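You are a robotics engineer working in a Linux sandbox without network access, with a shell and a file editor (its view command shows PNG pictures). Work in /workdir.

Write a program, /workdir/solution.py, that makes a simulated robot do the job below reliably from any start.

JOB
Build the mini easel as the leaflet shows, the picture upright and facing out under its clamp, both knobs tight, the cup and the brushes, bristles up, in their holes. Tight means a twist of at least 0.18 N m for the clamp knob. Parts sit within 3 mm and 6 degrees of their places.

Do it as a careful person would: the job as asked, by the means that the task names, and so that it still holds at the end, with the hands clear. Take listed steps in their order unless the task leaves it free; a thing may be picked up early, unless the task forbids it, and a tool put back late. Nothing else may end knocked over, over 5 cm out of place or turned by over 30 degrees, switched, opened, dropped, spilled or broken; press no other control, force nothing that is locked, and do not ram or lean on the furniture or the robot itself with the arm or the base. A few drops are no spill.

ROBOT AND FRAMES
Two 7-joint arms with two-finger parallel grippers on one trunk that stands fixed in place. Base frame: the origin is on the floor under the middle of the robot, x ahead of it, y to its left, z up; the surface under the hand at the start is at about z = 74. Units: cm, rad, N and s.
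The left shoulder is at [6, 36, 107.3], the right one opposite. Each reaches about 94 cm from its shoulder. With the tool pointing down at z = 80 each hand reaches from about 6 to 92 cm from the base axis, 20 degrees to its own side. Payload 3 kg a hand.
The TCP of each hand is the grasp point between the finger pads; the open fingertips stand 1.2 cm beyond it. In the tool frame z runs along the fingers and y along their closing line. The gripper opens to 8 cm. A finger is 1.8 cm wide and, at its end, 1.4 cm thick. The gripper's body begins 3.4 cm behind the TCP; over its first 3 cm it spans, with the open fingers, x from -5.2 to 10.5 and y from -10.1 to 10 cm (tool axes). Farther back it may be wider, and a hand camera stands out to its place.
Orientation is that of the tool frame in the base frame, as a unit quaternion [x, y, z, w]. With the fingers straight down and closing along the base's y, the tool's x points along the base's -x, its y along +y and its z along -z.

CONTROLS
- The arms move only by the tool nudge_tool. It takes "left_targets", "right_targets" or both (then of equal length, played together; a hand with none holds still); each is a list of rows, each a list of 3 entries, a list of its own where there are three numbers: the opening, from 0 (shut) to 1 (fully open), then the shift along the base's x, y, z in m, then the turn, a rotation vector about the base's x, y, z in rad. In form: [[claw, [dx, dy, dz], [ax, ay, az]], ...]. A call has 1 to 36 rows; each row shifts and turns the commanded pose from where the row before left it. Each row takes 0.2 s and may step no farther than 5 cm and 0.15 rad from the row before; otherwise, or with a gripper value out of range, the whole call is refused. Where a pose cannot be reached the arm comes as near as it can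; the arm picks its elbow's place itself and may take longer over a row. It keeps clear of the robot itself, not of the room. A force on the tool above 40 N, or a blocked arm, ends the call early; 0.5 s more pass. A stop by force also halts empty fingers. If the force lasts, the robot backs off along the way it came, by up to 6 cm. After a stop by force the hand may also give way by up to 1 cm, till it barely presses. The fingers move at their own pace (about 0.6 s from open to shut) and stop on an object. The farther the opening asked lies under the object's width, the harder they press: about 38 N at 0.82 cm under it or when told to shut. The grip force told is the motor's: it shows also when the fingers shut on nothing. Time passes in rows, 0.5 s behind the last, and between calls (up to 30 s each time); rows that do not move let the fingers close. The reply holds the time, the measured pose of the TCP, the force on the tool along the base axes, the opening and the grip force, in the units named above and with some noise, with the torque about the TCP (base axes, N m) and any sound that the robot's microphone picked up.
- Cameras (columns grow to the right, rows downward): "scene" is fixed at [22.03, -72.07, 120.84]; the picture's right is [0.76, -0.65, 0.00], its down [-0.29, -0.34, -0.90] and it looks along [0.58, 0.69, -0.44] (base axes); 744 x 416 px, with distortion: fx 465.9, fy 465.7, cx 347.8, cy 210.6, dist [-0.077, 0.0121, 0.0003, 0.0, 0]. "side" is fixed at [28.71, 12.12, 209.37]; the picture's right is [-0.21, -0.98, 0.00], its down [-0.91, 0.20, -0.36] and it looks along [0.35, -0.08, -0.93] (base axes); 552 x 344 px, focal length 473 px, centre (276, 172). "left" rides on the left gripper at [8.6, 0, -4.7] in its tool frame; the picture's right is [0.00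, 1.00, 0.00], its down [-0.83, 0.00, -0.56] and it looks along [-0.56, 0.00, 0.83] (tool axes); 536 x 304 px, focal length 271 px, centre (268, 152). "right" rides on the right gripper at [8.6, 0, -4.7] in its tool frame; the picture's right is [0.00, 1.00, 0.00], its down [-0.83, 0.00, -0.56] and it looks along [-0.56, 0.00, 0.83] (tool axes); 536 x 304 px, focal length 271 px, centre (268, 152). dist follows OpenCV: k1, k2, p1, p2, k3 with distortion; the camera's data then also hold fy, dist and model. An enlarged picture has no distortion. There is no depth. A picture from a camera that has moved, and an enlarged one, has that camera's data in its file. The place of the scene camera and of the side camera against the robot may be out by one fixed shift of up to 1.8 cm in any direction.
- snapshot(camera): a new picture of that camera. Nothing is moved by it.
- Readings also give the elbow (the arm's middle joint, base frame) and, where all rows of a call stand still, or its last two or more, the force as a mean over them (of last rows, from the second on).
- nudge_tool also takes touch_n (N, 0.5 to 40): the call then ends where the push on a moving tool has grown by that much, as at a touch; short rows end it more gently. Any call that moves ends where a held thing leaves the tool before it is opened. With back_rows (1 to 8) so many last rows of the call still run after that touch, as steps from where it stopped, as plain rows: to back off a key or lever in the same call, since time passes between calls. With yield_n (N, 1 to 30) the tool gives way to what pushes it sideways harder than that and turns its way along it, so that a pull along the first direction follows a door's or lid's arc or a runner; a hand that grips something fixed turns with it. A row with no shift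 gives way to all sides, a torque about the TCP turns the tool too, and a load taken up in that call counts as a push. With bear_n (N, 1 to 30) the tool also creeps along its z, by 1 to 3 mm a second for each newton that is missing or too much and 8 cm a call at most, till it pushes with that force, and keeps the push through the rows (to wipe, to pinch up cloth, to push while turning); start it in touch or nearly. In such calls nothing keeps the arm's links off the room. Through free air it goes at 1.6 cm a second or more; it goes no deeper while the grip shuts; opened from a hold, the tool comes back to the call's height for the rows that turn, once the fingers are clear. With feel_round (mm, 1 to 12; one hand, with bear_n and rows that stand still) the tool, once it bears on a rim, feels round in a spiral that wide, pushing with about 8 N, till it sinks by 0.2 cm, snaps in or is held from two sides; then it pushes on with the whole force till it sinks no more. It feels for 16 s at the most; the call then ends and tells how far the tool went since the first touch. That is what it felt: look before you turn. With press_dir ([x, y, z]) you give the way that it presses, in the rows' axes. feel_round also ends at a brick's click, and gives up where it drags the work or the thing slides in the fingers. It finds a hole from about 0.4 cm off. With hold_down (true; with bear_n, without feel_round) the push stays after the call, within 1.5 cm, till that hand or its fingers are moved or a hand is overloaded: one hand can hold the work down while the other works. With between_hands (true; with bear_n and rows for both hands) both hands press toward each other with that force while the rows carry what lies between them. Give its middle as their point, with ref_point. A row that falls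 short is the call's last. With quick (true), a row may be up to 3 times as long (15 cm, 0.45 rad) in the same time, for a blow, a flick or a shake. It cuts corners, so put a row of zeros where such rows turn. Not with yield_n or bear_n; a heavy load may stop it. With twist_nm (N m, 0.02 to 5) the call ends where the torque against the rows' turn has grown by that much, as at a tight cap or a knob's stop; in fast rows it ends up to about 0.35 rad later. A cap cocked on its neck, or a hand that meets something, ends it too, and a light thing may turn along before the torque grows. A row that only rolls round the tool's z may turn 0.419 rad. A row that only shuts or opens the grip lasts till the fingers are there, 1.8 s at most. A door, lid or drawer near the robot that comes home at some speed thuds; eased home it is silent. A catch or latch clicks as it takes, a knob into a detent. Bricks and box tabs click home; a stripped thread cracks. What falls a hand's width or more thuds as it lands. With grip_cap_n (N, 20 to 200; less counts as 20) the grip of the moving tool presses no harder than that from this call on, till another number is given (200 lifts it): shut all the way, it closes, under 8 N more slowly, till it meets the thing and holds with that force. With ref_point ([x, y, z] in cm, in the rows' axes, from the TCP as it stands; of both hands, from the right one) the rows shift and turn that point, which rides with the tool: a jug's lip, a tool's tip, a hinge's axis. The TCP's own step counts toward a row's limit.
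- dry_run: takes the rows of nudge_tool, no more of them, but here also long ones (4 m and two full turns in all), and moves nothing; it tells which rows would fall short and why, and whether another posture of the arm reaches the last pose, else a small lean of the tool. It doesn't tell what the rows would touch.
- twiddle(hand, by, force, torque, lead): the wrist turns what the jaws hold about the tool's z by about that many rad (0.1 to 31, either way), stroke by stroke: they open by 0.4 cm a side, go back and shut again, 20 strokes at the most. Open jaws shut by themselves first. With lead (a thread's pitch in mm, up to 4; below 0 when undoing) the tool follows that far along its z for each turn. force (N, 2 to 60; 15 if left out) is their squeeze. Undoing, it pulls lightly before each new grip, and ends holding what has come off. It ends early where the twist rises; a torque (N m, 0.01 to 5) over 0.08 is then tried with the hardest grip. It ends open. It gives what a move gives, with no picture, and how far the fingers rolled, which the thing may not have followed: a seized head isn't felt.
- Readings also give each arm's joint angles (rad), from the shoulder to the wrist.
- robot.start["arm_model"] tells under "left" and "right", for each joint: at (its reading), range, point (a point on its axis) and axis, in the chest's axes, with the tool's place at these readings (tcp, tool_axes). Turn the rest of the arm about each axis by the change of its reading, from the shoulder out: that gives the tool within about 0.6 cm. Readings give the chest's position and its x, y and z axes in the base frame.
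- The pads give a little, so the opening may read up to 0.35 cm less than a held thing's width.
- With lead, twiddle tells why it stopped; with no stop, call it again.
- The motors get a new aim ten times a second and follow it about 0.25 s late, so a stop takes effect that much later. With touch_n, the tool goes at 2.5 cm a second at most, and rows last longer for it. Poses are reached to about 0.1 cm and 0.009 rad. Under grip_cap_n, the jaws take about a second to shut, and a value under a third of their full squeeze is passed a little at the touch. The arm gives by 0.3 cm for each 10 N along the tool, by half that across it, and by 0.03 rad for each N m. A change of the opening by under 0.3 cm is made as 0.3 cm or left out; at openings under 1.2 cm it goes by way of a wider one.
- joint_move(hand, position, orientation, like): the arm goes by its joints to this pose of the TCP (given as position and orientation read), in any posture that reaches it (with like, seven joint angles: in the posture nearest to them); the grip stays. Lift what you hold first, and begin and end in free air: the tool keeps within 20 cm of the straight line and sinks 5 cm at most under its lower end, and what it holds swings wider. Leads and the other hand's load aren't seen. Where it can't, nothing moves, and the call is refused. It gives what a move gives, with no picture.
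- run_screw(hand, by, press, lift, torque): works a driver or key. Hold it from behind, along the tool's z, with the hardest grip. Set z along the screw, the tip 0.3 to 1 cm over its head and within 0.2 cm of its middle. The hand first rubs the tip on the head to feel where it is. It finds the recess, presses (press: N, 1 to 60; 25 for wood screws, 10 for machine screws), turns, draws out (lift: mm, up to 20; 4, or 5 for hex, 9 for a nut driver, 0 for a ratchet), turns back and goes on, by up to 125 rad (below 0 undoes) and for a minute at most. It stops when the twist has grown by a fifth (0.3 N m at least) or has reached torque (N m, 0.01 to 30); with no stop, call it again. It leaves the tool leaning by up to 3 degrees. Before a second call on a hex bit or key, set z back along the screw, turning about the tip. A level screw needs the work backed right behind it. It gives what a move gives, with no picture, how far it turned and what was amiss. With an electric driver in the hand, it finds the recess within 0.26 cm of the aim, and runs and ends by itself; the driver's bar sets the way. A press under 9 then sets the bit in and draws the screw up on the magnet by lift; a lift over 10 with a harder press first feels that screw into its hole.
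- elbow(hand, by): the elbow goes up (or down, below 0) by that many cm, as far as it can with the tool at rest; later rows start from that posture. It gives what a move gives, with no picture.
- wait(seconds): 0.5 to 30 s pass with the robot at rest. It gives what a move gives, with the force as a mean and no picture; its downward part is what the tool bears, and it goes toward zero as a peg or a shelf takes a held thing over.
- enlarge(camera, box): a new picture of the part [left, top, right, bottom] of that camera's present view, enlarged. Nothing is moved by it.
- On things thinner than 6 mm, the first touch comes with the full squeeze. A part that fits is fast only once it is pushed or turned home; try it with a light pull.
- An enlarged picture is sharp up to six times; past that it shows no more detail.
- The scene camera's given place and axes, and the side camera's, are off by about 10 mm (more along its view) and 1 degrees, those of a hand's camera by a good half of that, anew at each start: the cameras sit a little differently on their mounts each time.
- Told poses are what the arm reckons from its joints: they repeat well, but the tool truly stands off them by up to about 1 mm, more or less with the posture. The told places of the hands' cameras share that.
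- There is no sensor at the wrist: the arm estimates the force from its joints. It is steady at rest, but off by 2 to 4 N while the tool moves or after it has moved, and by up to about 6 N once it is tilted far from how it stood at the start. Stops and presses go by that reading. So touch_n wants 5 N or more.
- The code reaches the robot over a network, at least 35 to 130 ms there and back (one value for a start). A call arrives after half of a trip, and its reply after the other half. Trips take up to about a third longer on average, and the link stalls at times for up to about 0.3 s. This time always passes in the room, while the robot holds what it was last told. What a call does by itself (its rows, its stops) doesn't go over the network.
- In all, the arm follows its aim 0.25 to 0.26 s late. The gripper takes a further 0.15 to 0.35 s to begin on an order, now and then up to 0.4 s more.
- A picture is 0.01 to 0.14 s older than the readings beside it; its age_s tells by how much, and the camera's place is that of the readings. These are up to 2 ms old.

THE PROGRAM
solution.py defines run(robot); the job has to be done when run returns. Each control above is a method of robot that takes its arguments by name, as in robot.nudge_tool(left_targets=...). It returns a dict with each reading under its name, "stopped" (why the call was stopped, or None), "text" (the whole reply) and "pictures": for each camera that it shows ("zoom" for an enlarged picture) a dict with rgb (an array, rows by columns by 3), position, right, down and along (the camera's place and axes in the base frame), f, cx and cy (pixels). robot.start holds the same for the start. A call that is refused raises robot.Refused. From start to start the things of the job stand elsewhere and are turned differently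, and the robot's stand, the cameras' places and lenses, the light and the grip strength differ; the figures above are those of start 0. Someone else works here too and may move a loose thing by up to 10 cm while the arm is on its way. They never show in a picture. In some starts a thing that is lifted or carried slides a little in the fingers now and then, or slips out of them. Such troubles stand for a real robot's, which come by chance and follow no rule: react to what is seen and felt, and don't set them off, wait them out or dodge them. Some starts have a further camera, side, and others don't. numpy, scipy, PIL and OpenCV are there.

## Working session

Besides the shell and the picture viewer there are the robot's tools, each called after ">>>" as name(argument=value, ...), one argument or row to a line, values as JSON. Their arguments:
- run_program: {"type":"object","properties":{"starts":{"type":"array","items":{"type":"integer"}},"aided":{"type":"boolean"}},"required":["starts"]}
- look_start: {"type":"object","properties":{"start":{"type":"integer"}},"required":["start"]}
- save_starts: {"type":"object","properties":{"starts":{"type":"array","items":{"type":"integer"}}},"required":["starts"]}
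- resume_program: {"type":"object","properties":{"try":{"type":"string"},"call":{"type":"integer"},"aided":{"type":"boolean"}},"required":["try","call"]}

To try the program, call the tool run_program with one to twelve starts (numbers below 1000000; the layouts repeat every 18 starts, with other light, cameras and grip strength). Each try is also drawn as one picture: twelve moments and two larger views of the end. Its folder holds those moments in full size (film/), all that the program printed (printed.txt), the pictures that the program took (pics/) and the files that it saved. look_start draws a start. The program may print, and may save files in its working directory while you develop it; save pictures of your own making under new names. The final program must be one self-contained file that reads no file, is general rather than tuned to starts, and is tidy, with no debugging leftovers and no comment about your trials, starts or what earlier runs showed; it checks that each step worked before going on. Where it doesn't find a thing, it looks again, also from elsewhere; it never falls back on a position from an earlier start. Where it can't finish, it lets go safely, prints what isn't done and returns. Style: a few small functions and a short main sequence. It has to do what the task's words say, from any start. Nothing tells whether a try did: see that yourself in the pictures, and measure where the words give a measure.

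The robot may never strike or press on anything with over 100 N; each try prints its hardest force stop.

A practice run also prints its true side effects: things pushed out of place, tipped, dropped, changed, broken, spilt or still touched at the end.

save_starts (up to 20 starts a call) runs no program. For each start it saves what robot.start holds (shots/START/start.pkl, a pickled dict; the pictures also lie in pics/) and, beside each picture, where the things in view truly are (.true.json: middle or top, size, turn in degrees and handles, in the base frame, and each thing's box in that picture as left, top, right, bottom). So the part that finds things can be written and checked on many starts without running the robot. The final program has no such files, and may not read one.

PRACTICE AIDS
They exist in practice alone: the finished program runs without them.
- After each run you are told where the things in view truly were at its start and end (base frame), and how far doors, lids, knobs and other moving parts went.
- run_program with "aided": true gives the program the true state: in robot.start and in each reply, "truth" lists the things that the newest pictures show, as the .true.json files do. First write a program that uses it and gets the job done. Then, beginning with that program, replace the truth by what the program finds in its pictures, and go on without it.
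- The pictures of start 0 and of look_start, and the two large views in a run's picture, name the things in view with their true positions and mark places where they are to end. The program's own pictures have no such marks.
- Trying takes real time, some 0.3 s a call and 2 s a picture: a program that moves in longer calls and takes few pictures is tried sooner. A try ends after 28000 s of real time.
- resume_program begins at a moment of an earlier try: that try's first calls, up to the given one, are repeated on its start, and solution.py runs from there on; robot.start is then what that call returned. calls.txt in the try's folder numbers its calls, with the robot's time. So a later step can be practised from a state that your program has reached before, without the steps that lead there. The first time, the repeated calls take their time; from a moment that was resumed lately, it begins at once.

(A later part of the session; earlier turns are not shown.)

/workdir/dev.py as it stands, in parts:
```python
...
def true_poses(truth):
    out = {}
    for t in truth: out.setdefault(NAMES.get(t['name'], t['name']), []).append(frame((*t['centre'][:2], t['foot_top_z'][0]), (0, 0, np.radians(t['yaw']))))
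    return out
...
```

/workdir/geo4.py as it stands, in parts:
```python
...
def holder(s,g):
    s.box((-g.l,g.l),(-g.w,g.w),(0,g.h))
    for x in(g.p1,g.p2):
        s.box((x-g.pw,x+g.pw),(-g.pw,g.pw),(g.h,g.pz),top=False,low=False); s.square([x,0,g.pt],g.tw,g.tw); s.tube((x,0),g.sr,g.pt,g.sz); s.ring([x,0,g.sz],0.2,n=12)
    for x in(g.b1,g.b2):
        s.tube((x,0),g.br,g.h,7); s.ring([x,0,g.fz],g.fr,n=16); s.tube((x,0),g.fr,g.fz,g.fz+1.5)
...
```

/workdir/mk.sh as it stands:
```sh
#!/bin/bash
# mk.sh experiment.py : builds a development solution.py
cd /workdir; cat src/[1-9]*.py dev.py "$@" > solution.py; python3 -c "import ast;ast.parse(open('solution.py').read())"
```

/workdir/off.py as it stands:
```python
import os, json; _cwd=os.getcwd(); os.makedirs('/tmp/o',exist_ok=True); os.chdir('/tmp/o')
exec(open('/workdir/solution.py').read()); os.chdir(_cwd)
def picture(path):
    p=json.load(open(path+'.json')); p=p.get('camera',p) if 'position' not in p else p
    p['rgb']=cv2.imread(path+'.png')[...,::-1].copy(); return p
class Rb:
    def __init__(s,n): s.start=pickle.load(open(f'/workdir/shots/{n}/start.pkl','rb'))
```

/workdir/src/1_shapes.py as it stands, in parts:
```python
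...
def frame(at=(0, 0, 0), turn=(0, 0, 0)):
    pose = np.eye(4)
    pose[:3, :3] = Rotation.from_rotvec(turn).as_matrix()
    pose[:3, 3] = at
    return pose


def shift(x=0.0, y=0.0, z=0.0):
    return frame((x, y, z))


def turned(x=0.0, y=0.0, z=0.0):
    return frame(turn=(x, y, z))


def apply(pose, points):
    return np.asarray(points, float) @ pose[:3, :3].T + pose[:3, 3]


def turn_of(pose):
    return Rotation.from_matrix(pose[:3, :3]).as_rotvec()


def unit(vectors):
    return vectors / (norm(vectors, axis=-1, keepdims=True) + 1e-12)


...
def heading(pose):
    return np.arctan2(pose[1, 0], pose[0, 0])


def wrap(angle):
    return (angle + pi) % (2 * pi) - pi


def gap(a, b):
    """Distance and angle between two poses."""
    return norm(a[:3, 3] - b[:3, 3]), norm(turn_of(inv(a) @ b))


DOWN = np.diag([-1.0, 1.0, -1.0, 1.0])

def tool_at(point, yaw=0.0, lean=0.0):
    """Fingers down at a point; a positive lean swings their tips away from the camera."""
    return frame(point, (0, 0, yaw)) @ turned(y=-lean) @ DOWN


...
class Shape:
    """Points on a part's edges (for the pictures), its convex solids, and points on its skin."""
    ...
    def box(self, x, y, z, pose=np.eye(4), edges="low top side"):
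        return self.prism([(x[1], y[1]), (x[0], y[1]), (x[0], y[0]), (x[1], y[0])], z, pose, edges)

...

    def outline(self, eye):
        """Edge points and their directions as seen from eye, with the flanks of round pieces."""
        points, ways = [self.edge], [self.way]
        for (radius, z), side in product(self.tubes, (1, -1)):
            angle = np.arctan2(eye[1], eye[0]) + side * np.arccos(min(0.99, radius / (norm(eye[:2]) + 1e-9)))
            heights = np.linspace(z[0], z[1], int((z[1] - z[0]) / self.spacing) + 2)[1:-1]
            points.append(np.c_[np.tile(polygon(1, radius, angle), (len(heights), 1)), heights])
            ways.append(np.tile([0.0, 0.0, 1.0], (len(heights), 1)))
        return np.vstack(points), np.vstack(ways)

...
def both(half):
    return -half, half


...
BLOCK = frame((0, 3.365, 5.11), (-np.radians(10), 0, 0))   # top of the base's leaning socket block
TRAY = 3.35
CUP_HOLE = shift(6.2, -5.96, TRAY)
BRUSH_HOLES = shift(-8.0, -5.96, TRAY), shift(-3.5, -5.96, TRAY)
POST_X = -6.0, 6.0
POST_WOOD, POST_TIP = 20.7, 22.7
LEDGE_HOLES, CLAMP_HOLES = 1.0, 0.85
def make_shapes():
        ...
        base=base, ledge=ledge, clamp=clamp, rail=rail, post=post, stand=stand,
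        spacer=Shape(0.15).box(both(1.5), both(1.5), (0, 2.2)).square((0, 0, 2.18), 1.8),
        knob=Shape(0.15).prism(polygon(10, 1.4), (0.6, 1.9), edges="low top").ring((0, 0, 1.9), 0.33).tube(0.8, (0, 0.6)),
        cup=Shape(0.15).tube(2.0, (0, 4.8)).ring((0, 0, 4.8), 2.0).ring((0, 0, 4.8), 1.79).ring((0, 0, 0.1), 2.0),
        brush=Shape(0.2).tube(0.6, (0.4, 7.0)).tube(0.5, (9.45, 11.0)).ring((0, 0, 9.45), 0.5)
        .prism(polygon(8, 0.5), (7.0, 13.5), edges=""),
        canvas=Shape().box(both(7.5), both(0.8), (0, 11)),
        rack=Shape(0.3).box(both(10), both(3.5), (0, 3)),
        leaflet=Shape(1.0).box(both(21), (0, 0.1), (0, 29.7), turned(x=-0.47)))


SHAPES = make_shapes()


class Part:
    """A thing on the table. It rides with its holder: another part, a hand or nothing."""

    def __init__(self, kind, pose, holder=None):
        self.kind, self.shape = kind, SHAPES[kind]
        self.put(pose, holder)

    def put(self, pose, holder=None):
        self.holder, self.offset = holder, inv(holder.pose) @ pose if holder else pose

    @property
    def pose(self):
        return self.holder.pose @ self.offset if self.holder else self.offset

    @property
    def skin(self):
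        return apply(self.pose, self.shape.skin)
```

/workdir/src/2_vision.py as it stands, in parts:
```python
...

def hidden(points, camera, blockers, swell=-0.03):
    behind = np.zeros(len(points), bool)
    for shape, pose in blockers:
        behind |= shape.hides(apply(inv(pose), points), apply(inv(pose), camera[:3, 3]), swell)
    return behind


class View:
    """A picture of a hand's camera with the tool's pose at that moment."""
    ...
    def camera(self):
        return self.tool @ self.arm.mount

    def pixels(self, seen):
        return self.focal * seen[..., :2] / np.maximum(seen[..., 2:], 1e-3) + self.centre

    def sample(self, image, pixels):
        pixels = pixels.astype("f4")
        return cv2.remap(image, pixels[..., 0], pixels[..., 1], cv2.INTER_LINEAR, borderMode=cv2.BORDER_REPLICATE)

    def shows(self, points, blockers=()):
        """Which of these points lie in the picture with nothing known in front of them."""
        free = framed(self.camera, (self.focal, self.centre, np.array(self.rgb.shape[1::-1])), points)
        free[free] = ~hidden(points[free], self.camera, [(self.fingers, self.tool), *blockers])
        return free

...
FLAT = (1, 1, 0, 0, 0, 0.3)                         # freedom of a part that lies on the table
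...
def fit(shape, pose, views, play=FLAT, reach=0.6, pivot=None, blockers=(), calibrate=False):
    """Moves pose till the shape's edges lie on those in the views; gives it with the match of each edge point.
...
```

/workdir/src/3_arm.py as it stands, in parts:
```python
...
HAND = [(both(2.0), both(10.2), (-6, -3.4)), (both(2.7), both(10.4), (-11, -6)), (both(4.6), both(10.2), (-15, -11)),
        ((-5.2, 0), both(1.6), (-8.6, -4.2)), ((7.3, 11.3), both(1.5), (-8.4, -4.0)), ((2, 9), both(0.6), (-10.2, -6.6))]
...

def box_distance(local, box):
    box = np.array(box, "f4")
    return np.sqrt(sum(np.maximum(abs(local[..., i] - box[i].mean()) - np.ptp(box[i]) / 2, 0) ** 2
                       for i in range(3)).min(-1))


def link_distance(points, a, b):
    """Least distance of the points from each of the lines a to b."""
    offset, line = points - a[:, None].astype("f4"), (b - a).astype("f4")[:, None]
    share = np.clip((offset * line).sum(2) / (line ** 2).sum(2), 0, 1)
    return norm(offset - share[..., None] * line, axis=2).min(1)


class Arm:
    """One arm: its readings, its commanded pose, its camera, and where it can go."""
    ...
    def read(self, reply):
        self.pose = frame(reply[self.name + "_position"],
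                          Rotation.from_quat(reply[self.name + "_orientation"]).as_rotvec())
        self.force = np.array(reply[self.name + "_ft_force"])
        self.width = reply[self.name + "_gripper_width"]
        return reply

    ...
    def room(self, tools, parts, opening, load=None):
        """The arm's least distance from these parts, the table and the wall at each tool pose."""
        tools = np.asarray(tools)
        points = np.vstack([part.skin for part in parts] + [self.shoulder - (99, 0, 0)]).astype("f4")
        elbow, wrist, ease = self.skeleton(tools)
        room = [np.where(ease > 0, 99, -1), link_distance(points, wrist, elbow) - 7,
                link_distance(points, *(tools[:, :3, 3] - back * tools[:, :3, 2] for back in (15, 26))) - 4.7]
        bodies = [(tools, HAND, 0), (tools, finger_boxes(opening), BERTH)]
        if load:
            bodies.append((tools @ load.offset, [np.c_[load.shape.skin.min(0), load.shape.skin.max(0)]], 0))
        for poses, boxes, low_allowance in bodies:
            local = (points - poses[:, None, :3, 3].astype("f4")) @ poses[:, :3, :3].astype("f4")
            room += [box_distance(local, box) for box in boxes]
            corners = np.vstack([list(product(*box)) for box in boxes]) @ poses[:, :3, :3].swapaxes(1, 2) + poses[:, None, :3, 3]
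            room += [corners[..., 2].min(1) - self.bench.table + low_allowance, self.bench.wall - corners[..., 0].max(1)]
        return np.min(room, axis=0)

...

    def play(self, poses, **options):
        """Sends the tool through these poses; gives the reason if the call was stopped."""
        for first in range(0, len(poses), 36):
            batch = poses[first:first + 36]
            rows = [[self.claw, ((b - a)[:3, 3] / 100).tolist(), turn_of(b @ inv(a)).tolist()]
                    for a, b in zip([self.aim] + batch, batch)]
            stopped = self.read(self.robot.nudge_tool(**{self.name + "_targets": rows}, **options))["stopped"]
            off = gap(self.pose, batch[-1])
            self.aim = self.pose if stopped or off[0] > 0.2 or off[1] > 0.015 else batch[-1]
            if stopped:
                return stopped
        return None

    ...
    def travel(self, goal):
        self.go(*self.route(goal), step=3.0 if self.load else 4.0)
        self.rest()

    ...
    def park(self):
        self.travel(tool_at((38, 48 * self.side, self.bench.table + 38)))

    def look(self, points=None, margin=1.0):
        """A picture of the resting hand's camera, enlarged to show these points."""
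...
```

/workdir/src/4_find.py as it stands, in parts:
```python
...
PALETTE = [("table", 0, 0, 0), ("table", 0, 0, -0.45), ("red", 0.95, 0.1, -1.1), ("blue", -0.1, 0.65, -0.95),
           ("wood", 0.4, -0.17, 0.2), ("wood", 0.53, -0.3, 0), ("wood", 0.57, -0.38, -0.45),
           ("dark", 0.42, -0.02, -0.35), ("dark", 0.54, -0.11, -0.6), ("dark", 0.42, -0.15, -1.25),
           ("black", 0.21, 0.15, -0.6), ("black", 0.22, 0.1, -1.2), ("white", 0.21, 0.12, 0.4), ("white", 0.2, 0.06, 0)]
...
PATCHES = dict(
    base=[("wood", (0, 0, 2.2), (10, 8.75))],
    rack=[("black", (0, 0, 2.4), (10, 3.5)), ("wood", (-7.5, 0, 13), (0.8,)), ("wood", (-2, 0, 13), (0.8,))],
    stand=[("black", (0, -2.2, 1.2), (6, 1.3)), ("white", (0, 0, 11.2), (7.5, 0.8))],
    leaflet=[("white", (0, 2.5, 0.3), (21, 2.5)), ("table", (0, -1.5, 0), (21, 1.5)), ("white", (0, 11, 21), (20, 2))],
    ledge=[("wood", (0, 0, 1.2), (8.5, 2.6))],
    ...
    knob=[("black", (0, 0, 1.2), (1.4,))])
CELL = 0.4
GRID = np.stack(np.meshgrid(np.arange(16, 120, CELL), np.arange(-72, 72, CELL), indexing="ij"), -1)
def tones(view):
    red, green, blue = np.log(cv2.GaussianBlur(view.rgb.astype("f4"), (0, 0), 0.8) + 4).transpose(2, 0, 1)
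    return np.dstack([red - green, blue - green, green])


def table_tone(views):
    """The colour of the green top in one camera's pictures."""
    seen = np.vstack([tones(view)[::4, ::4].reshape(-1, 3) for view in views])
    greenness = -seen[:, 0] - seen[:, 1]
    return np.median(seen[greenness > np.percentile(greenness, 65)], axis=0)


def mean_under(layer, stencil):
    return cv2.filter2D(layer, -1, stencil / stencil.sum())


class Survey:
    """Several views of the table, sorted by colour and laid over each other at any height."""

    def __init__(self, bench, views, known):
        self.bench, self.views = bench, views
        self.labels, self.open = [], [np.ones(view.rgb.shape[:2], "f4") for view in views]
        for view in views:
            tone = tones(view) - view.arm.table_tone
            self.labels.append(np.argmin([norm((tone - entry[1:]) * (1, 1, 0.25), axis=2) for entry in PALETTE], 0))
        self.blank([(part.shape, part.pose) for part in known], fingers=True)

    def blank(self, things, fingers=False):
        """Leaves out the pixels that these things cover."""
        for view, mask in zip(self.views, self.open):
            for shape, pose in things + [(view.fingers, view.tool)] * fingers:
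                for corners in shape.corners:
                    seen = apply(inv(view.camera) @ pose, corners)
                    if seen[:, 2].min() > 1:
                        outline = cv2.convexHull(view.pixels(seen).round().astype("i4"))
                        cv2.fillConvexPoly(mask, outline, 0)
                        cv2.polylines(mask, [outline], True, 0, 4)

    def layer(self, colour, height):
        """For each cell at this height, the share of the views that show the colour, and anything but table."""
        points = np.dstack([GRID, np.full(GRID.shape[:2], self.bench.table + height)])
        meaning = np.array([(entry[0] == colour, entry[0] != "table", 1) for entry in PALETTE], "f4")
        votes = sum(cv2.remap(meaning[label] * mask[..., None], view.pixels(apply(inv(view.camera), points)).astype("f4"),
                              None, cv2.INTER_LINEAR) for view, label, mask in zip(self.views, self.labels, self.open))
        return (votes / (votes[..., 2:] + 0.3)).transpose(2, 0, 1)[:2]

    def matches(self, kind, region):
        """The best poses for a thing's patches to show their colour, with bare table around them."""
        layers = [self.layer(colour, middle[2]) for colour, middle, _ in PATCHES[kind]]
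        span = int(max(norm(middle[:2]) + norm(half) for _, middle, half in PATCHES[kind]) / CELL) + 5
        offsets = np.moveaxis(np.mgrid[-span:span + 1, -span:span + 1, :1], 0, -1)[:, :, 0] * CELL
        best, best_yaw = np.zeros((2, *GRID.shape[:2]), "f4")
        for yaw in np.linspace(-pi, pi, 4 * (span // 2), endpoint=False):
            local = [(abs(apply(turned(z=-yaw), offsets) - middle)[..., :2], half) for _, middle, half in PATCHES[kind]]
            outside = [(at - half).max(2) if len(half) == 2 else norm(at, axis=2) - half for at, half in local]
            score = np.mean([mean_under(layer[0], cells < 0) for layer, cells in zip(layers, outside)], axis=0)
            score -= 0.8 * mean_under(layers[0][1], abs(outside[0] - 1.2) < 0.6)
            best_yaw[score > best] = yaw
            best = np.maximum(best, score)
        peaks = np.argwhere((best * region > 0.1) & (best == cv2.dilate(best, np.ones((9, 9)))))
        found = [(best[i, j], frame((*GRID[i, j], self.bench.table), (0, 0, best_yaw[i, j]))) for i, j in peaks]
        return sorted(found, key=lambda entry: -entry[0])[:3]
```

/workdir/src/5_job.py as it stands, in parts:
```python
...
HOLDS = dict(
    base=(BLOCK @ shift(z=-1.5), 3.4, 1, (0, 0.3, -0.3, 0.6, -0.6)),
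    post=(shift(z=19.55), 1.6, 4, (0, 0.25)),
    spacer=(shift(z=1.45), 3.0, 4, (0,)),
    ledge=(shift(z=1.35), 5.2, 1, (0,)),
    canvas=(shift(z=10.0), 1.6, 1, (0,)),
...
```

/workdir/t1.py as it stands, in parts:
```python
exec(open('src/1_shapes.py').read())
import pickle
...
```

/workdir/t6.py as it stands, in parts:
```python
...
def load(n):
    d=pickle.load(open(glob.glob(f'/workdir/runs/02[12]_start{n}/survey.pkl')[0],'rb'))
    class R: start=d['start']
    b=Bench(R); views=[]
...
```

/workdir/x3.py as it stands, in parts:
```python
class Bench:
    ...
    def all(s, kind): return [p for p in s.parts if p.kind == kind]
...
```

```bash
cd /workdir; python3 - <<'E'
s=open('src/4_find.py').read()
old=s[s.index("            score = np.mean(["):s.index("            best_yaw[score")]
new='''            shown = [mean_under(layer[0] * region, cells < 0) for layer, cells in zip(layers, outside)]
            score = np.prod(np.maximum(shown, 0), axis=0) ** (1 / len(shown))
            score -= 0.8 * mean_under(layers[0][1], abs(outside[0] - 1.2) < 0.6)
'''
s=s.replace(old,new).replace("(best * region > 0.1)","(best > 0.1)")
s=s.replace(''', ("white", (0, 11, 21), (20, 2))]''',''', ("white", (0, 6, 11), (20, 2))]''')
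open('src/4_find.py','w').write(s)
E
./mk.sh x3.py; python3 t6.py 18 19 20 21 22 23 24 25 26 > /tmp/a & python3 t6.py 27 28 29 30 31 32 33 34 35 >/tmp/b; wait; cat /tmp/a /tmp/b | cut -d'|' -f 2,3,4,12
```

```text
 rac 68/48/38 0.9 -2 | sta 62/33/21 0.5 1 | lea 37/36/35 0.6 -1 | kno 65/54/40 0.5 -26
 rac 60/44/36 0.7 -1 | sta 47/18/17 1.1 -5 | lea 36/30/30 26.4 52 | kno 47/20/15 0.3 -75
 rac 62/44/32 1.0 2 | sta 59/20/20 0.9 1 | lea 41/40/33 0.7 1 | kno 62/50/39 0.6 59
 rac 59/35/35 0.6 2 | sta 58/27/21 1.4 4 | lea 41/40/34 1.3 -0 | kno 65/36/35 0.3 -29
 rac 76/52/49 0.4 -1 | sta 60/17/14 0.5 -2 | lea 42/41/35 0.3 1 | kno 57/35/20 0.2 14
 rac 59/40/35 0.3 -1 | sta 58/16/13 0.4 0 | lea 42/38/37 0.3 -0 | kno 71/33/26 0.6 -29
 rac 59/42/41 0.4 -1 | sta 50/28/26 0.7 2 | lea 40/39/39 6.5 2 | kno 79/24/21 0.9 -64
 rac 52/38/30 0.3 0 | sta 61/34/16 0.9 0 | lea 39/36/34 0.8 1 | kno 70/43/25 0.4 -23
 rac 57/41/30 0.1 -1 | sta 54/26/23 0.3 -1 | lea 39/38/37 0.5 0 | kno 73/54/34 0.4 -44
 rac 58/38/33 0.6 4 | sta 54/27/26 0.3 -3 | lea 40/39/38 0.7 2 | kno 56/36/33 0.8 -52
 rac 65/46/41 0.7 3 | sta 59/29/14 0.9 -2 | lea 38/35/34 5.8 0 | kno 64/30/23 0.9 -69
 rac 71/54/44 0.6 -1 | sta 56/18 0.2 5 | lea 40/39/38 0.2 3 | kno 77/45/39 0.1 -76
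 rac 55/43/28 0.4 2 | sta 54/27/19 1.2 -4 | lea 40/35/34 1.3 2 | kno 54/33/21 0.8 -17
 rac 60/41/29 0.3 3 | sta 53/19/18 0.3 -0 | lea 36/35/35 1.1 1 | kno 67/33/29 0.1 58
 rac 68/51/44 0.2 -2 | sta 59/27 0.4 -0 | lea 39/39/35 23.0 50 | kno 80 0.4 -35
 rac 59/39/32 0.5 -1 | sta 54/24/17 0.5 -2 | lea 40/39/34 6.4 1 | kno 70/31/23 0.6 -47
 rac 62/40/34 1.1 3 | sta 47/23/22 0.4 3 | lea 39/38/35 28.8 60 | kno 66/29/28 0.7 -49
 rac 62/44/44 0.7 2 | sta 53/22/16 0.7 1 | lea 40/39/36 0.1 -0 | kno 62/36/35 0.2 -26
```

```bash
cd /workdir; cat > t7.py <<'E'
__name__='x'; exec(open('t6.py').read())
ims=[]
for n in range(18,36):
    d,b,views=load(n); T=true_poses(d['truth']); p=T['canvas'][0]
    X,Z=np.meshgrid(np.linspace(-8,8,160),np.linspace(12,-1,130)); P=apply(p,np.c_[X.ravel(),np.full(X.size,-.8),Z.ravel()])
    v=max(views,key=lambda v:v.shows(P[::50]).mean()*-unit(apply(inv(p),v.camera[:3,3]))[1]/norm(apply(inv(p),v.camera[:3,3]))**.5)
    ims.append(v.sample(v.rgb,v.pixels(apply(inv(v.camera),P)).reshape(130,160,2))[...,::-1])
cv2.imwrite('view/a.png',np.vstack([np.hstack(ims[i:i+6]) for i in (0,6,12)]))
E
python3 t7.py
```

```text
(no output)
```

View /workdir/view/a.png

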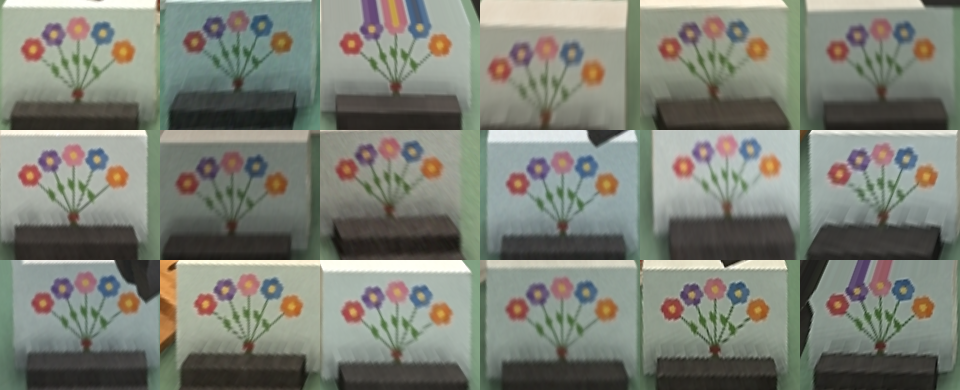

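```bash
cd /workdir; cp -r src src_old2; python3 - <<'E'
s=open('src/1_shapes.py').read()
s=s.replace('''    def outline(self, eye):''','''    @property
    def bounds(self):
        return np.c_[self.skin.min(0), self.skin.max(0)]

    def outline(self, eye):''')
s=s.replace('''TRAY = 3.35
''','''RISER = BLOCK @ shift(z=-3.6)                               # midway between the posts' feet
TRAY = 3.35
''')
old=s[s.index("class Part:"):]
new='''NOWHERE = shift(x=-1000)


class Part:
    """A thing on the table. It rides with its holder: another part, a hand or nothing."""

    def __init__(self, kind, pose=NOWHERE, holder=None, seat=None):
        self.kind, self.shape, self.seat = kind, SHAPES[kind], seat
        self.put(pose, holder)

    def put(self, pose, holder=None):
        self.holder, self.offset = holder, inv(holder.pose) @ pose if holder else pose

    @property
    def pose(self):
        return self.holder.pose @ self.offset if self.holder else self.offset

    @property
    def skin(self):
        return apply(self.pose, self.shape.skin)

    def distance(self, points):
        """How near these points come to the box around the part."""
        return box_distance(apply(inv(self.pose), points), self.shape.bounds)
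'''
s=s.replace(old,new).replace("SHAPES = make_shapes()\n\n\nNOWHERE","SHAPES = make_shapes()\nNOWHERE")
a=open('src/3_arm.py').read()
bd=a[a.index("def box_distance"):a.index("def link_distance")]
a=a.replace(bd,'').replace("[np.c_[load.shape.skin.min(0), load.shape.skin.max(0)]]","[load.shape.bounds]")
s=s.replace("DOWN = np.diag",bd+"DOWN = np.diag")
a=a.replace('''    def play(self, poses, **options):
        """Sends the tool through these poses; gives the reason if the call was stopped."""
        for first in range(0, len(poses), 36):
            batch = poses[first:first + 36]
            rows = [[self.claw, ((b - a)[:3, 3] / 100).tolist(), turn_of(b @ inv(a)).tolist()]
                    for a, b in zip([self.aim] + batch, batch)]
            stopped = self.read(self.robot.nudge_tool(**{self.name + "_targets": rows}, **options))["stopped"]
''','''    def rows(self, poses):
        return {self.name + "_targets": [[self.claw, ((b - a)[:3, 3] / 100).tolist(), turn_of(b @ inv(a)).tolist()]
                                         for a, b in zip([self.aim] + poses, poses)]}

    def play(self, poses, **options):
        """Sends the tool through these poses; gives the reason if the call was stopped."""
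        for first in range(0, len(poses), 36):
            batch = poses[first:first + 36]
            stopped = self.read(self.robot.nudge_tool(**self.rows(batch), **options))["stopped"]
''')
a=a.replace('''        points = np.vstack([part.skin for part in parts] + [self.shoulder - (99, 0, 0)]).astype("f4")
''','''        points = np.vstack([part.skin for part in parts] + [NOWHERE[:3, 3]]).astype("f4")
''')
a=a.replace('''        bodies = [(tools, HAND, 0)''','''        near = (points > tools[:, :3, 3].min(0) - 28).all(1) & (points < tools[:, :3, 3].max(0) + 28).all(1)
        points = np.vstack([points[near], points[-1]])
        bodies = [(tools, HAND, 0)''')
open('src/3_arm.py','w').write(a); open('src/1_shapes.py','w').write(s)

s=open('src/4_find.py').read()
s=s.replace('''("table", (0, -1.5, 0), (21, 1.5)), ("white", (0, 6, 11), (20, 2))]''','''("white", (0, 6, 11), (20, 2)), ("table", (0, -1.2, 0), (21, 1.2)),
             ("table", (-22.5, 0, 0), (1.2, 2)), ("table", (22.5, 0, 0), (1.2, 2))]''')
s=s.replace('''            score -= 0.8 * mean_under''','''            score -= 0.8 * (kind != "leaflet") * mean_under''')
open('src/4_find.py','w').write(s)
E
./mk.sh x3.py; python3 t6.py 18 19 20 21 22 23 24 25 26 > /tmp/a & python3 t6.py 27 28 29 30 31 32 33 34 35 >/tmp/b; wait; cat /tmp/a /tmp/b | cut -d'|' -f 4,12
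```

```text
 lea 78/77/70 1.7 5 | kno 65/54/40 0.5 -26
 lea 76/71/69 1.2 1 | kno 49/48/47 60.8 -75
 lea 81/81/48 3.6 3 | kno 62/51/36 0.6 59
 lea 80/75/72 1.3 -0 | kno 65/36/35 0.3 -29
 lea 81/72/53 2.6 3 | kno 57 0.2 14
 lea 82/70/63 0.3 -0 | kno 71/33/26 0.6 -29
 lea 81/68/67 0.9 4 | kno 79/35/24 0.9 -64
 lea 80/75/75 0.4 1 | kno 70/43/25 0.4 -23
 lea 78/77/70 1.2 -3 | kno 73/30/25 0.4 -44
 lea 81/80/73 0.5 -1 | kno 56/36/33 0.8 -52
 lea 77/73/72 2.2 6 | kno 64/30/23 0.9 -69
 lea 81/68/60 0.7 3 | kno 77/45/39 0.1 -76
 lea 81/62/61 0.9 5 | kno 54/40/21 0.8 -17
 lea 80/59/57 1.1 1 | kno 67/33/29 0.1 58
 lea 80/69/62 0.5 1 | kno 80/58/37 0.4 -35
 lea 81/80/76 1.8 4 | kno 70/31/23 0.6 -47
 lea 79/70/61 0.2 3 | kno 66/41/33 0.7 -49
 lea 80/78/68 0.5 -0 | kno 62/35/35 0.2 -26
```

```bash
cd /workdir; python3 - <<'E'
s=open('src/1_shapes.py').read()
s=s.replace('''leaflet=Shape(1.0).box(both(21), (0, 0.1), (0, 29.7), turned(x=-0.47)))''','''leaflet=Shape(1.0).box(both(21), (0, 0.1), (0, 29.7), turned(x=-0.47)).box(both(21), (3, 20), (0, 1), edges=""))''')
open('src/1_shapes.py','w').write(s)
s=open('src/4_find.py').read()
s=s[:s.index("class Survey:")]+'''class Survey:
    """Several views of the table, sorted by colour and laid over each other at any height."""

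    def __init__(self, bench, views):
        self.bench, self.views, self.labels, self.open = bench, views, [], []
        for view in views:
            tone = tones(view) - table_tone([v for v in views if v.arm is view.arm])
            self.labels.append(np.argmin([norm((tone - entry[1:]) * (1, 1, 0.25), axis=2) for entry in PALETTE], 0))
            self.open.append(1 - covered(view, [(view.fingers, view.tool)]))
        self.green = self.layer("table", 0)[0]
        _, areas, sizes, _ = cv2.connectedComponentsWithStats((self.green > 0.5).astype("u1"))
        rim = cv2.convexHull(np.argwhere(areas == 1 + sizes[1:, 4].argmax())[:, ::-1].astype("i4"))
        self.top = cv2.erode(cv2.fillConvexPoly(np.zeros_like(self.green), rim, 1), np.ones((7, 7)))

    def blank(self, parts):
        """From now on, leaves out the pixels that these parts cover."""
        self.open = [mask * (1 - covered(view, outlines(parts))) for view, mask in zip(self.views, self.open)]

    def layer(self, colour, height):
        """For each cell at this height, the share of the views that show the colour, and anything but table."""
        points = np.dstack([GRID, np.full(GRID.shape[:2], self.bench.table + height)])
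        meaning = np.array([(entry[0] == colour, entry[0] != "table", 1) for entry in PALETTE], "f4")
        votes = sum(cv2.remap(meaning[label] * mask[..., None], view.pixels(apply(inv(view.camera), points)).astype("f4"),
                              None, cv2.INTER_LINEAR) for view, label, mask in zip(self.views, self.labels, self.open))
        return (votes / (votes[..., 2:] + 0.3)).transpose(2, 0, 1)[:2]

    def matches(self, kind):
        """The best poses for a thing's patches to show their colour, with bare table around it."""
        layers = [self.layer(colour, middle[2]) for colour, middle, _ in PATCHES[kind]]
        span = int(max(norm(middle[:2]) + norm(half) for _, middle, half in PATCHES[kind]) / CELL) + 5
        offsets = np.moveaxis(np.mgrid[-span:span + 1, -span:span + 1, :1], 0, -1)[:, :, 0] * CELL
        best, best_yaw = np.zeros((2, *GRID.shape[:2]), "f4")
        for yaw in np.linspace(-pi, pi, 4 * (span // 2), endpoint=False):
            local = [(abs(apply(turned(z=-yaw), offsets) - middle)[..., :2], half) for _, middle, half in PATCHES[kind]]
            outside = [(at - half).max(2) if len(half) == 2 else norm(at, axis=2) - half for at, half in local]
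            shown = [mean_under(layer[0] * self.top, cells < 0) for layer, cells in zip(layers, outside)]
            score = np.prod(np.maximum(shown, 0), axis=0) ** (1 / len(shown))
            score -= 0.8 * (kind != "leaflet") * mean_under(layers[0][1], abs(outside[0] - 1.2) < 0.6)
            best_yaw[score > best] = yaw
            best = np.maximum(best, score)
        peaks = np.argwhere((best > max(0.25, 0.75 * best.max())) & (best == cv2.dilate(best, np.ones((9, 9)))))
        found = [(best[i, j], frame((*GRID[i, j], self.bench.table), (0, 0, best_yaw[i, j]))) for i, j in peaks]
        return sorted(found, key=lambda entry: -entry[0])[:3]

    def refine(self, part, pose, reach, around):
        """Fits a part's edges in the best views of the nearer hand; gives the pose and how well they match."""
        points = apply(pose, part.shape.skin[::4])
        views = sorted((view for view in self.views if view.arm.side * pose[1, 3] >= 0),
                       key=lambda view: norm((view.camera - pose)[:3, 3]) - 60 * view.shows(points, around).mean())
        pose, match = fit(part.shape, pose, views[:3], FLAT, reach, blockers=around)
        return pose, match.mean()

    def locate(self, part, around):
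        """Puts a loose part where its colours and edges are; tells whether there is such a place."""
        turns = np.linspace(0, 2 * pi, TURNS.get(part.kind, 1), endpoint=False)
        fits = [(*self.refine(part, pose @ turned(z=turn), 2.0 if part.kind == "leaflet" else 1.0, around), score)
                for score, pose in self.matches(part.kind) for turn in turns]
        pose, match, score = max(fits, key=lambda entry: entry[1] + entry[2], default=(NOWHERE, 0, 0))
        part.put(pose if match > 0.4 else NOWHERE)
        return match > 0.4


def covered(view, things):
    mask = np.zeros(view.rgb.shape[:2], "f4")
    for shape, pose in things:
        for corners in shape.corners:
            seen = apply(inv(view.camera) @ pose, corners)
            if seen[:, 2].min() > 1:
                rim = cv2.convexHull(view.pixels(seen).round().astype("i4"))
                cv2.polylines(cv2.fillConvexPoly(mask, rim, 1), [rim], True, 1, 4)
    return mask


def blooms(views, canvas):
    """How much strong colour the upper part of the canvas's front shows: a posy does, its stems or a back don't."""
    points = apply(canvas, list(product(np.linspace(-6, 6, 25), [-0.85], np.linspace(6, 9.5, 8))))
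    shares = [0]
    for view in views:
        if view.shows(points, [(SHAPES["canvas"], canvas)]).mean() > 0.9:
            tone = view.sample(tones(view), view.pixels(apply(inv(view.camera), points))[None])[0, :, :2]
            shares.append(np.mean(norm(tone - np.median(tone, axis=0), axis=1) > 0.3))
    return max(shares)


# ---------------------------------------------------------------- the bench

# The leaflet's order, with each part's seat on the base.
SEATS = [("base", np.eye(4)), *(("post", RISER @ shift(x)) for x in POST_X[::-1]),
         *(("spacer", RISER @ shift(x, 0, 3.6)) for x in POST_X), ("ledge", RISER @ shift(0, -LEDGE_HOLES, 5.8)),
         ("canvas", RISER @ shift(0, -1.75, 7.0)), ("clamp", RISER @ shift(0, -CLAMP_HOLES, 17.5)),
         ("rail", RISER @ shift(0, 0, POST_WOOD)), *(("knob", RISER @ shift(x, 0, 21.9)) for x in POST_X),
         ("cup", CUP_HOLE @ shift(z=-2.05)), *(("brush", hole @ shift(z=-2.05)) for hole in BRUSH_HOLES)]
LOOKOUTS = (36, 40, -0.4), (56, 44, -0.2), (74, 36, -0.15), (69, 9, -0.15), (52, 4, -0.3), (36, 12, -0.4)


class Bench:
    """The table, the things on it and the two arms."""

    def __init__(self, robot):
        self.table, self.wall, self.bare = 74.0, 92.0, None
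        self.dice = np.random.default_rng(0)
        self.job = [Part(kind, seat=seat) for kind, seat in SEATS]
        self.fixtures = rack, stand, _ = [Part(kind) for kind in ("rack", "stand", "leaflet")]
        self.parts, self.base = self.job + self.fixtures, self.job[0]
        for part, x in zip(self.all("post") + self.all("brush"), (-7.5, -2, 3, 7.5)):
            part.put(rack.pose @ shift(x, 0, 0.4), rack)
        self.all("canvas")[0].put(stand.pose @ shift(z=0.6), stand)
        self.arms = [Arm(robot, name, self) for name in ("left", "right")]
        self.busy = None

    def all(self, kind):
        return [part for part in self.parts if part.kind == kind]

    def others(self, *parts):
        return [part for part in self.parts if part not in parts]

    def use(self, arm):
        """Only one arm is over the table at a time."""
        if self.busy not in (None, arm):
            self.busy.park()
        self.busy = arm

    def look_around(self, stray=0.0):
        views = []
        for arm in sorted(self.arms, key=lambda arm: arm is not self.busy):
            self.use(arm)
            for x, y, lean in LOOKOUTS + stray * self.dice.uniform(-1, 1, (len(LOOKOUTS), 3)) * (4, 6, 0.1):
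                arm.travel(tool_at((x, y * arm.side, self.table + 38), 0, lean))
                views.append(arm.look())
        return views

    def find_all(self, views):
        """Checks that each loose thing is where it was and seeks those that are not; gives what is missing."""
        survey = Survey(self, views)
        loose = [part for kind in PATCHES for part in self.all(kind) if part.holder is None]
        for part in loose:
            pose, match = survey.refine(part, part.pose, 1.0, outlines(self.others(part)))
            part.put(pose if match > 0.6 else NOWHERE)
        for part in loose:
            if part.offset is NOWHERE:
                survey.blank(self.parts)
                survey.locate(part, outlines(self.others(part)))
        canvas = self.all("canvas")[0]
        canvas.put(max(canvas.pose, canvas.pose @ turned(z=pi), key=lambda pose: blooms(views, pose)), canvas.holder)
        survey.blank(self.parts)
        clutter = cv2.morphologyEx(1.0 * (survey.layer("table", 0)[1] > 0.6), cv2.MORPH_OPEN, np.ones((3, 3)))
        self.bare = cv2.distanceTransform((survey.top > clutter).astype("u1"), cv2.DIST_L2, 5) * CELL
        self.wall = GRID[survey.top > 0, 0].max()
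        return [part for part in loose if part.offset is NOWHERE]
'''
s=s.replace('''CELL = 0.4''','''TURNS = dict(base=4, ledge=2, clamp=2)               # ways round that only the edges tell apart
CELL = 0.4''')
open('src/4_find.py','w').write(s)
s=open('src/2_vision.py').read()
s=s.replace('''def hidden(points''','''def outlines(parts):
    return [(part.shape, part.pose) for part in parts]


def hidden(points''')
open('src/2_vision.py','w').write(s)
E
echo > x0.py; ./mk.sh x0.py; cat > t6.py <<'E'
exec(open('off.py').read())
import glob,time
def load(n):
    d=pickle.load(open(glob.glob(f'/workdir/runs/02[12]_start{n}/survey.pkl')[0],'rb'))
    class R: start=d['start']
    b=Bench(R); views=[]
    for name,p,pose in d['views']:
        a=b.arms[name=='right']; a.pose=pose; views.append(View(a,p))
    return d,b,views
if __name__=='__main__':
  _ref=Survey.refine; LOG={}
  def ref(s,part,*a):
      r=_ref(s,part,*a); LOG.setdefault(id(part),[]).append(r[1]); return r
  Survey.refine=ref
  for n in map(int,sys.argv[1:]):
    d,b,views=load(n); T=true_poses(d['truth']); T['leaflet']=[p@shift(y=-9.65) for p in T['leaflet']]; t0=time.time(); LOG.clear()
    miss=b.find_all(views); out=[]
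    for p in b.parts:
        if p.kind in ('post','brush'): continue
        tr=min(T[p.kind],key=lambda q:gap(q,p.pose)[0]); sym=HOLDS[p.kind][2] if p.kind in HOLDS else 1
        out.append('%s %s %.1f %.0f'%(p.kind[:3],'/'.join('%.0f'%(100*x) for x in sorted(LOG.get(id(p),[0,0])[1:])[::-1][:2]),gap(tr,p.pose)[0],0 if sym>9 else np.degrees(wrap(sym*(heading(tr)-heading(p.pose)))/sym)))
    c=b.all('canvas')[0].pose
    print(n,'%.0fs'%(time.time()-t0),'w%.0f bl%.2f'%(b.wall,blooms(views,c)),[p.kind for p in miss],'|'.join(out))
    cv2.imwrite(f'/tmp/bare{n}.png',np.clip(b.bare*25,0,255)[::-1,::-1].astype('u1'))
    pickle.dump(dict(bare=b.bare,wall=b.wall,poses=[p.pose for p in b.parts]),open(f'/workdir/runs/found{n}.pkl','wb'))
E
python3 t6.py 18 19 20 21 22 23 24 25 26 > /tmp/a & python3 t6.py 27 28 29 30 31 32 33 34 35 >/tmp/b; wait; cat /tmp/a /tmp/b
```

```text
18 15s w114 bl0.19 [] bas 77/49 0.5 -0|spa 84/75 0.4 -0|spa 75 0.8 -2|led 80/62 0.6 -0|can 0 0.8 0|cla 63/60 1.1 -2|rai 60 0.7 0|kno 54/47 0.5 0|kno 47 0.7 0|cup 48 1.0 0|rac 79 0.6 0|sta 57 0.8 0|lea 68/43 0.3 1
19 14s w110 bl0.23 ['knob'] bas 56/36 0.5 0|spa 71/41 0.7 3|spa 41 0.4 -24|led 65/60 0.4 1|can 0 0.7 -1|cla 96/88 0.6 -0|rai 90 0.8 -0|kno 62/37 0.5 0|kno 37/0 1046.5 0|cup 63 0.9 0|rac 64 0.4 1|sta 72 0.7 -1|lea 80/21 1.0 -0
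20 15s w94 bl0.21 ['spacer'] bas 52/30 0.4 -1|spa 87/39 0.8 3|spa 39 1037.1 2|led 66/47 0.5 -1|can 0 0.5 -1|cla 79/72 0.2 -1|rai 54 0.6 2|kno 71/63 0.6 0|kno 63 0.2 0|cup 42 0.3 0|rac 49 0.9 -0|sta 51 0.5 -1|lea 53/27 0.6 -0
21 15s w104 bl0.18 [] bas 70/41 1.3 0|spa 63/55 0.5 -14|spa 55 0.3 -17|led 62/60 0.3 -180|can 0 1.4 0|cla 81/71 1.4 1|rai 75 1.2 0|kno 73/55 1.4 0|kno 55 0.4 0|cup 52 0.5 0|rac 57 0.3 -0|sta 66 1.4 0|lea 82/50 1.2 0
22 15s w105 bl0.20 [] bas 88/38 0.2 -0|spa 57/48 0.5 11|spa 48 0.4 -44|led 96/64 0.1 0|can 0 0.6 -0|cla 84/77 0.6 0|rai 77 0.6 0|kno 89/76 0.1 0|kno 76 0.6 0|cup 66 0.2 0|rac 86 0.1 0|sta 66 0.6 -0|lea 74/15 0.7 1
23 15s w110 bl0.20 [] bas 76/37 0.7 -0|spa 86/79 0.7 -3|spa 79 0.7 2|led 81/65 0.6 -0|can 0 0.5 -1|cla 85/77 0.5 -0|rai 86 0.4 0|kno 85/79 0.8 0|kno 79 0.8 0|cup 54 1.0 0|rac 70 0.8 -0|sta 56 0.5 -1|lea 73/18 0.5 0
24 15s w105 bl0.26 [] bas 93/37 0.7 0|spa 98/96 0.7 1|spa 96 0.6 -1|led 99/77 0.8 -0|can 0 0.8 0|cla 96/87 0.9 -0|rai 84 0.9 0|kno 93/77 0.9 0|kno 77 0.7 0|cup 65 0.8 0|rac 91 0.8 -0|sta 67 0.8 0|lea 71/25 0.9 0
25 14s w110 bl0.21 [] bas 89/38 0.7 -0|spa 51/46 0.6 27|spa 46 0.8 -42|led 77/69 0.2 0|can 0 0.6 -0|cla 94/83 0.7 -0|rai 71 0.8 -0|kno 82/69 0.4 0|kno 69 0.4 0|cup 57 0.6 0|rac 73 0.2 1|sta 59 0.6 -0|lea 93/22 0.7 -1
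26 15s w104 bl0.18 [] bas 73/27 0.5 -1|spa 70/68 0.3 1|spa 70 0.7 3|led 67/48 0.2 -1|can 0 0.4 -1|cla 70/66 0.8 -2|rai 59 0.8 2|kno 67/61 0.6 0|kno 61 0.7 0|cup 61 0.2 0|rac 43 0.4 -0|sta 57 0.4 -1|lea 61/36 1.1 -1
27 15s w110 bl0.18 ['base', 'cup', 'spacer', 'spacer'] bas 38/26 1073.8 -179|spa 36/35 1046.8 -24|spa 36/35 1046.8 -24|led 53/41 1.2 -0|can 0 0.4 -0|cla 91/82 0.3 0|rai 82 0.3 1|kno 76/46 0.3 0|kno 46 0.5 0|cup 33 1072.2 0|rac 53 1.2 1|sta 67 0.4 -0|lea 78/39 0.0 1
28 15s w110 bl0.15 ['rack'] bas 58/37 0.7 1|spa 59/44 0.6 1|spa 44 0.8 -34|led 56/48 1.0 -3|can 0 0.8 -0|cla 47/47 1.1 176|rai 50 0.9 -4|kno 64/62 0.5 0|kno 64/34 1.0 0|cup 52 1.0 0|rac 39 1083.7 -75|sta 55 0.8 -0|lea 54/43 0.5 2
29 15s w104 bl0.21 [] bas 78/35 0.4 -0|spa 83/79 0.3 -3|spa 79 0.3 1|led 72/56 0.3 0|can 0 0.2 1|cla 72/65 0.4 1|rai 64 0.4 -0|kno 84/66 0.4 0|kno 66 0.2 0|cup 56 0.2 0|rac 77/34 0.3 0|sta 60 0.2 1|lea 71/22 0.5 1
30 15s w96 bl0.23 [] bas 55/35 1.5 -0|spa 79/52 1.0 -1|spa 52 0.7 43|led 72/52 0.6 -1|can 0 1.1 1|cla 91/83 1.0 -1|rai 81 1.1 -1|kno 79/70 1.0 0|kno 70 0.7 0|cup 57 1.0 0|rac 66/30 0.7 -1|sta 58 1.1 1|lea 64/46 0.9 -1
31 15s w110 bl0.26 [] bas 52/45 0.2 -0|spa 76/51 0.3 0|spa 51 0.4 -18|led 60/55 0.2 -180|can 0 0.6 1|cla 93/84 0.5 0|rai 82 0.6 1|kno 96/61 0.6 0|kno 61 0.1 0|cup 48 0.3 0|rac 63 0.2 1|sta 72 0.6 1|lea 88/17 1.0 -0
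32 15s w115 bl0.24 [] bas 89/41 0.4 1|spa 98/92 0.4 0|spa 92 0.3 -1|led 99/76 0.4 -0|can 0 0.2 -0|cla 84/73 0.1 -1|rai 64 0.5 -1|kno 95/95 0.3 0|kno 95 0.4 0|cup 51 0.1 0|rac 93 0.4 0|sta 59 0.2 -0|lea 78/17 0.6 -1
33 15s w100 bl0.23 [] bas 48/37 0.4 0|spa 73/66 0.2 2|spa 66 0.2 -0|led 69/67 0.6 -179|can 0 0.4 -0|cla 69/61 0.3 -1|rai 74 0.3 0|kno 69/62 0.4 0|kno 62 0.2 0|cup 58 0.3 0|rac 58 0.6 0|sta 60 0.4 -0|lea 65/30 0.3 1
34 14s w110 bl0.26 [] bas 82/37 0.7 0|spa 74/60 0.9 1|spa 60 0.7 1|led 73/55 0.6 1|can 0 0.6 4|cla 72/68 0.7 -0|rai 57 0.7 -3|kno 71/50 0.6 0|kno 50 0.5 0|cup 56 0.4 0|rac 81 0.7 1|sta 51 0.6 4|lea 77/37 0.9 0
35 14s w100 bl0.25 [] bas 78/39 0.5 -0|spa 98/93 0.6 -1|spa 93 0.5 -1|led 89/67 0.6 -1|can 0 0.6 1|cla 89/79 0.7 0|rai 85 0.7 -0|kno 93/83 0.7 0|kno 83 0.8 0|cup 62 0.7 0|rac 77 0.7 -0|sta 70 0.6 1|lea 62/39 1.0 0
```

```bash
cd /workdir; python3 - <<'E'
s=open('src/4_find.py').read()
old=s[s.index("    def refine("):s.index("    def locate(")]
new='''    def refine(self, part, pose, reach, around):
        """Fits a part's edges in each of its three best views; gives the best pose and the mean match."""
        points = apply(pose, part.shape.skin[::4])
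        views = sorted(self.views, key=lambda v: norm((v.camera - pose)[:3, 3]) - 60 * v.shows(points, around).mean())
        fits = [fit(part.shape, pose, [view], FLAT, reach, blockers=around) for view in views[:3]]
        return max(fits, key=lambda entry: entry[1].sum())[0], np.concatenate([match for _, match in fits]).mean()

'''
s=s.replace(old,new).replace("TURNS = dict(base=4, ledge=2, clamp=2)               #","TURNS = dict(base=4, ledge=2, clamp=2, spacer=3)    #")
open('src/4_find.py','w').write(s)
E
./mk.sh x0.py; python3 t6.py 18 19 20 21 22 23 24 25 26 > /tmp/a & python3 t6.py 27 28 29 30 31 32 33 34 35 >/tmp/b; wait; cat /tmp/a /tmp/b
```

```text
18 16s w114 bl0.21 [] bas 87/44 0.6 -0|spa 97/97 0.9 0|spa 85/82 0.4 1|led 90/60 0.7 -0|can 0 0.6 0|cla 87/79 0.7 -0|rai 68 0.2 0|kno 78/76 0.9 0|kno 76 0.7 0|cup 80 0.5 0|rac 87 0.4 0|sta 69 0.6 0|lea 81/51 0.4 0
19 16s w110 bl0.23 [] bas 68/31 0.7 1|spa 82/80 0.6 1|spa 80/72 0.7 -0|led 77/58 0.5 1|can 0 0.7 -0|cla 77/75 0.6 -0|rai 76 0.8 -0|kno 78/58 0.6 0|kno 58/31 0.7 0|cup 59 1.0 0|rac 72 1.0 1|sta 70 0.7 -0|lea 70/23 0.9 1
20 16s w94 bl0.22 [] bas 62/40 0.7 -1|spa 84/80 0.8 -0|spa 80/65 0.3 -2|led 77/56 0.3 -0|can 0 1.0 -0|cla 88/80 0.3 -1|rai 84 0.6 -0|kno 96/96 0.2 0|kno 96 0.2 0|cup 55 0.5 0|rac 73 0.9 -1|sta 72 1.0 -0|lea 61/24 0.3 -0
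21 15s w104 bl0.21 [] bas 70/42 1.3 0|spa 88/83 0.5 1|spa 72/67 0.4 -0|led 87/62 0.7 0|can 0 1.4 1|cla 97/86 1.1 1|rai 86 1.2 0|kno 95/76 0.3 0|kno 76 0.4 0|cup 60 1.5 0|rac 81 0.2 -1|sta 68 1.4 1|lea 89/55 1.3 0
22 16s w105 bl0.20 [] bas 95/37 0.2 -0|spa 91/86 0.8 -0|spa 86/75 0.4 1|led 100/66 0.2 -0|can 0 0.7 -0|cla 98/88 0.4 0|rai 89 0.3 1|kno 98/94 0.5 0|kno 98 0.3 0|cup 68 0.2 0|rac 84 0.1 0|sta 70 0.7 -0|lea 53/17 1.6 0
23 15s w110 bl0.18 [] bas 92/44 1.1 -0|spa 99/98 0.8 -1|spa 97/97 0.6 -2|led 98/74 0.7 -0|can 0 0.7 -0|cla 98/72 0.5 -0|rai 84 0.4 -0|kno 97/94 0.6 0|kno 97 0.7 0|cup 52 0.8 0|rac 78 0.6 -0|sta 63 0.7 -0|lea 85/22 0.6 0
24 15s w105 bl0.27 [] bas 96/40 0.8 0|spa 99/98 0.9 -0|spa 99/98 0.7 -0|led 98/75 0.7 0|can 0 0.6 0|cla 98/89 0.8 -0|rai 77 0.9 0|kno 97/95 0.8 0|kno 95 0.9 0|cup 61 0.7 0|rac 91 0.8 -0|sta 66 0.6 0|lea 87/21 0.9 0
25 15s w110 bl0.23 [] bas 88/36 0.8 -0|spa 96/84 0.2 2|spa 77/72 0.6 0|led 90/68 0.2 -0|can 0 0.8 -0|cla 98/88 0.7 -0|rai 91 0.8 -0|kno 96/96 0.4 0|kno 96 0.6 0|cup 65 0.5 0|rac 84 0.9 0|sta 66 0.8 -0|lea 96/38 0.7 -1
26 15s w104 bl0.18 [] bas 84/42 0.7 -1|spa 98/96 0.6 -1|spa 96/71 0.7 3|led 81/66 0.4 -1|can 0 0.5 -1|cla 96/86 0.4 -1|rai 86 0.7 -1|kno 94/79 0.9 0|kno 79 0.7 0|cup 75 0.6 0|rac 81 0.3 -0|sta 67 0.5 -1|lea 66/41 1.2 -1
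27 16s w110 bl0.18 [] bas 65/37 0.4 -0|spa 78/77 1.1 -1|spa 77/57 0.4 2|led 69/65 0.9 -0|can 0 0.4 -0|cla 74/69 0.4 0|rai 69 0.4 1|kno 73/69 0.1 0|kno 69 0.3 0|cup 45 1.5 0|rac 61 1.2 0|sta 56 0.4 -0|lea 86/39 0.0 1
28 16s w110 bl0.15 [] bas 73/40 1.0 1|spa 96/80 1.4 0|spa 80/79 0.5 0|led 82/57 1.1 0|can 0 0.6 -0|cla 69/67 1.4 -0|rai 85 1.0 1|kno 93/77 0.5 0|kno 77 1.0 0|cup 63 0.9 0|rac 80 0.6 -0|sta 69 0.6 -0|lea 67/45 7.2 0
29 15s w104 bl0.21 [] bas 88/38 0.2 -0|spa 98/98 0.1 -0|spa 96/79 0.3 1|led 94/68 0.5 0|can 0 0.3 1|cla 95/85 0.2 0|rai 88 0.3 -0|kno 100/97 0.4 0|kno 97 0.3 0|cup 55 0.2 0|rac 89/43 0.3 0|sta 69 0.3 1|lea 81/25 0.5 0
30 15s w96 bl0.23 [] bas 55/39 1.6 -1|spa 82/81 1.4 -1|spa 82/79 0.8 -1|led 95/71 0.7 -1|can 0 1.2 -1|cla 98/90 1.0 -1|rai 93 1.0 -0|kno 76/75 1.0 0|kno 76 0.6 0|cup 63 1.0 0|rac 89/31 1.0 -0|sta 69 1.2 -1|lea 58/45 0.8 -0
31 16s w110 bl0.24 [] bas 74/43 0.6 -0|spa 99/89 0.5 0|spa 89/66 0.3 1|led 82/68 0.5 0|can 0 0.5 1|cla 99/90 0.6 0|rai 91 0.6 1|kno 97/81 0.6 0|kno 81 0.1 0|cup 59 0.3 0|rac 80 0.3 1|sta 67 0.5 1|lea 80/18 0.9 0
32 15s w115 bl0.25 [] bas 89/42 0.4 1|spa 98/97 0.4 1|spa 96/96 0.3 -1|led 99/76 0.4 -0|can 0 0.1 -0|cla 96/85 0.1 -1|rai 85 0.3 -0|kno 94/91 0.4 0|kno 91 0.3 0|cup 62 0.4 0|rac 93 0.5 0|sta 70 0.1 -0|lea 90/22 0.5 -1
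33 15s w100 bl0.22 [] bas 72/39 0.2 0|spa 98/91 0.3 2|spa 91/91 0.3 0|led 88/71 0.5 1|can 0 0.4 -0|cla 93/80 0.1 -0|rai 86 0.4 0|kno 95/94 0.6 0|kno 94 0.1 0|cup 58 0.9 0|rac 81 0.6 0|sta 64 0.4 -0|lea 55/38 0.3 1
34 15s w110 bl0.25 [] bas 84/37 0.6 1|spa 98/78 0.5 0|spa 71/70 0.7 -1|led 97/63 0.8 1|can 0 0.8 -0|cla 89/80 0.7 0|rai 86 0.5 0|kno 95/78 0.9 0|kno 78 0.9 0|cup 68 0.3 0|rac 84 0.6 0|sta 47 0.8 -0|lea 76/31 0.9 0
35 15s w100 bl0.22 [] bas 74/40 0.5 -0|spa 83/82 0.5 -1|spa 82/70 0.7 0|led 81/64 0.7 -1|can 0 0.7 1|cla 100/89 0.7 -0|rai 84 0.8 -0|kno 83/78 0.7 0|kno 78 0.5 0|cup 63 0.7 0|rac 89 0.9 -0|sta 71 0.7 1|lea 65/29 1.1 0
```

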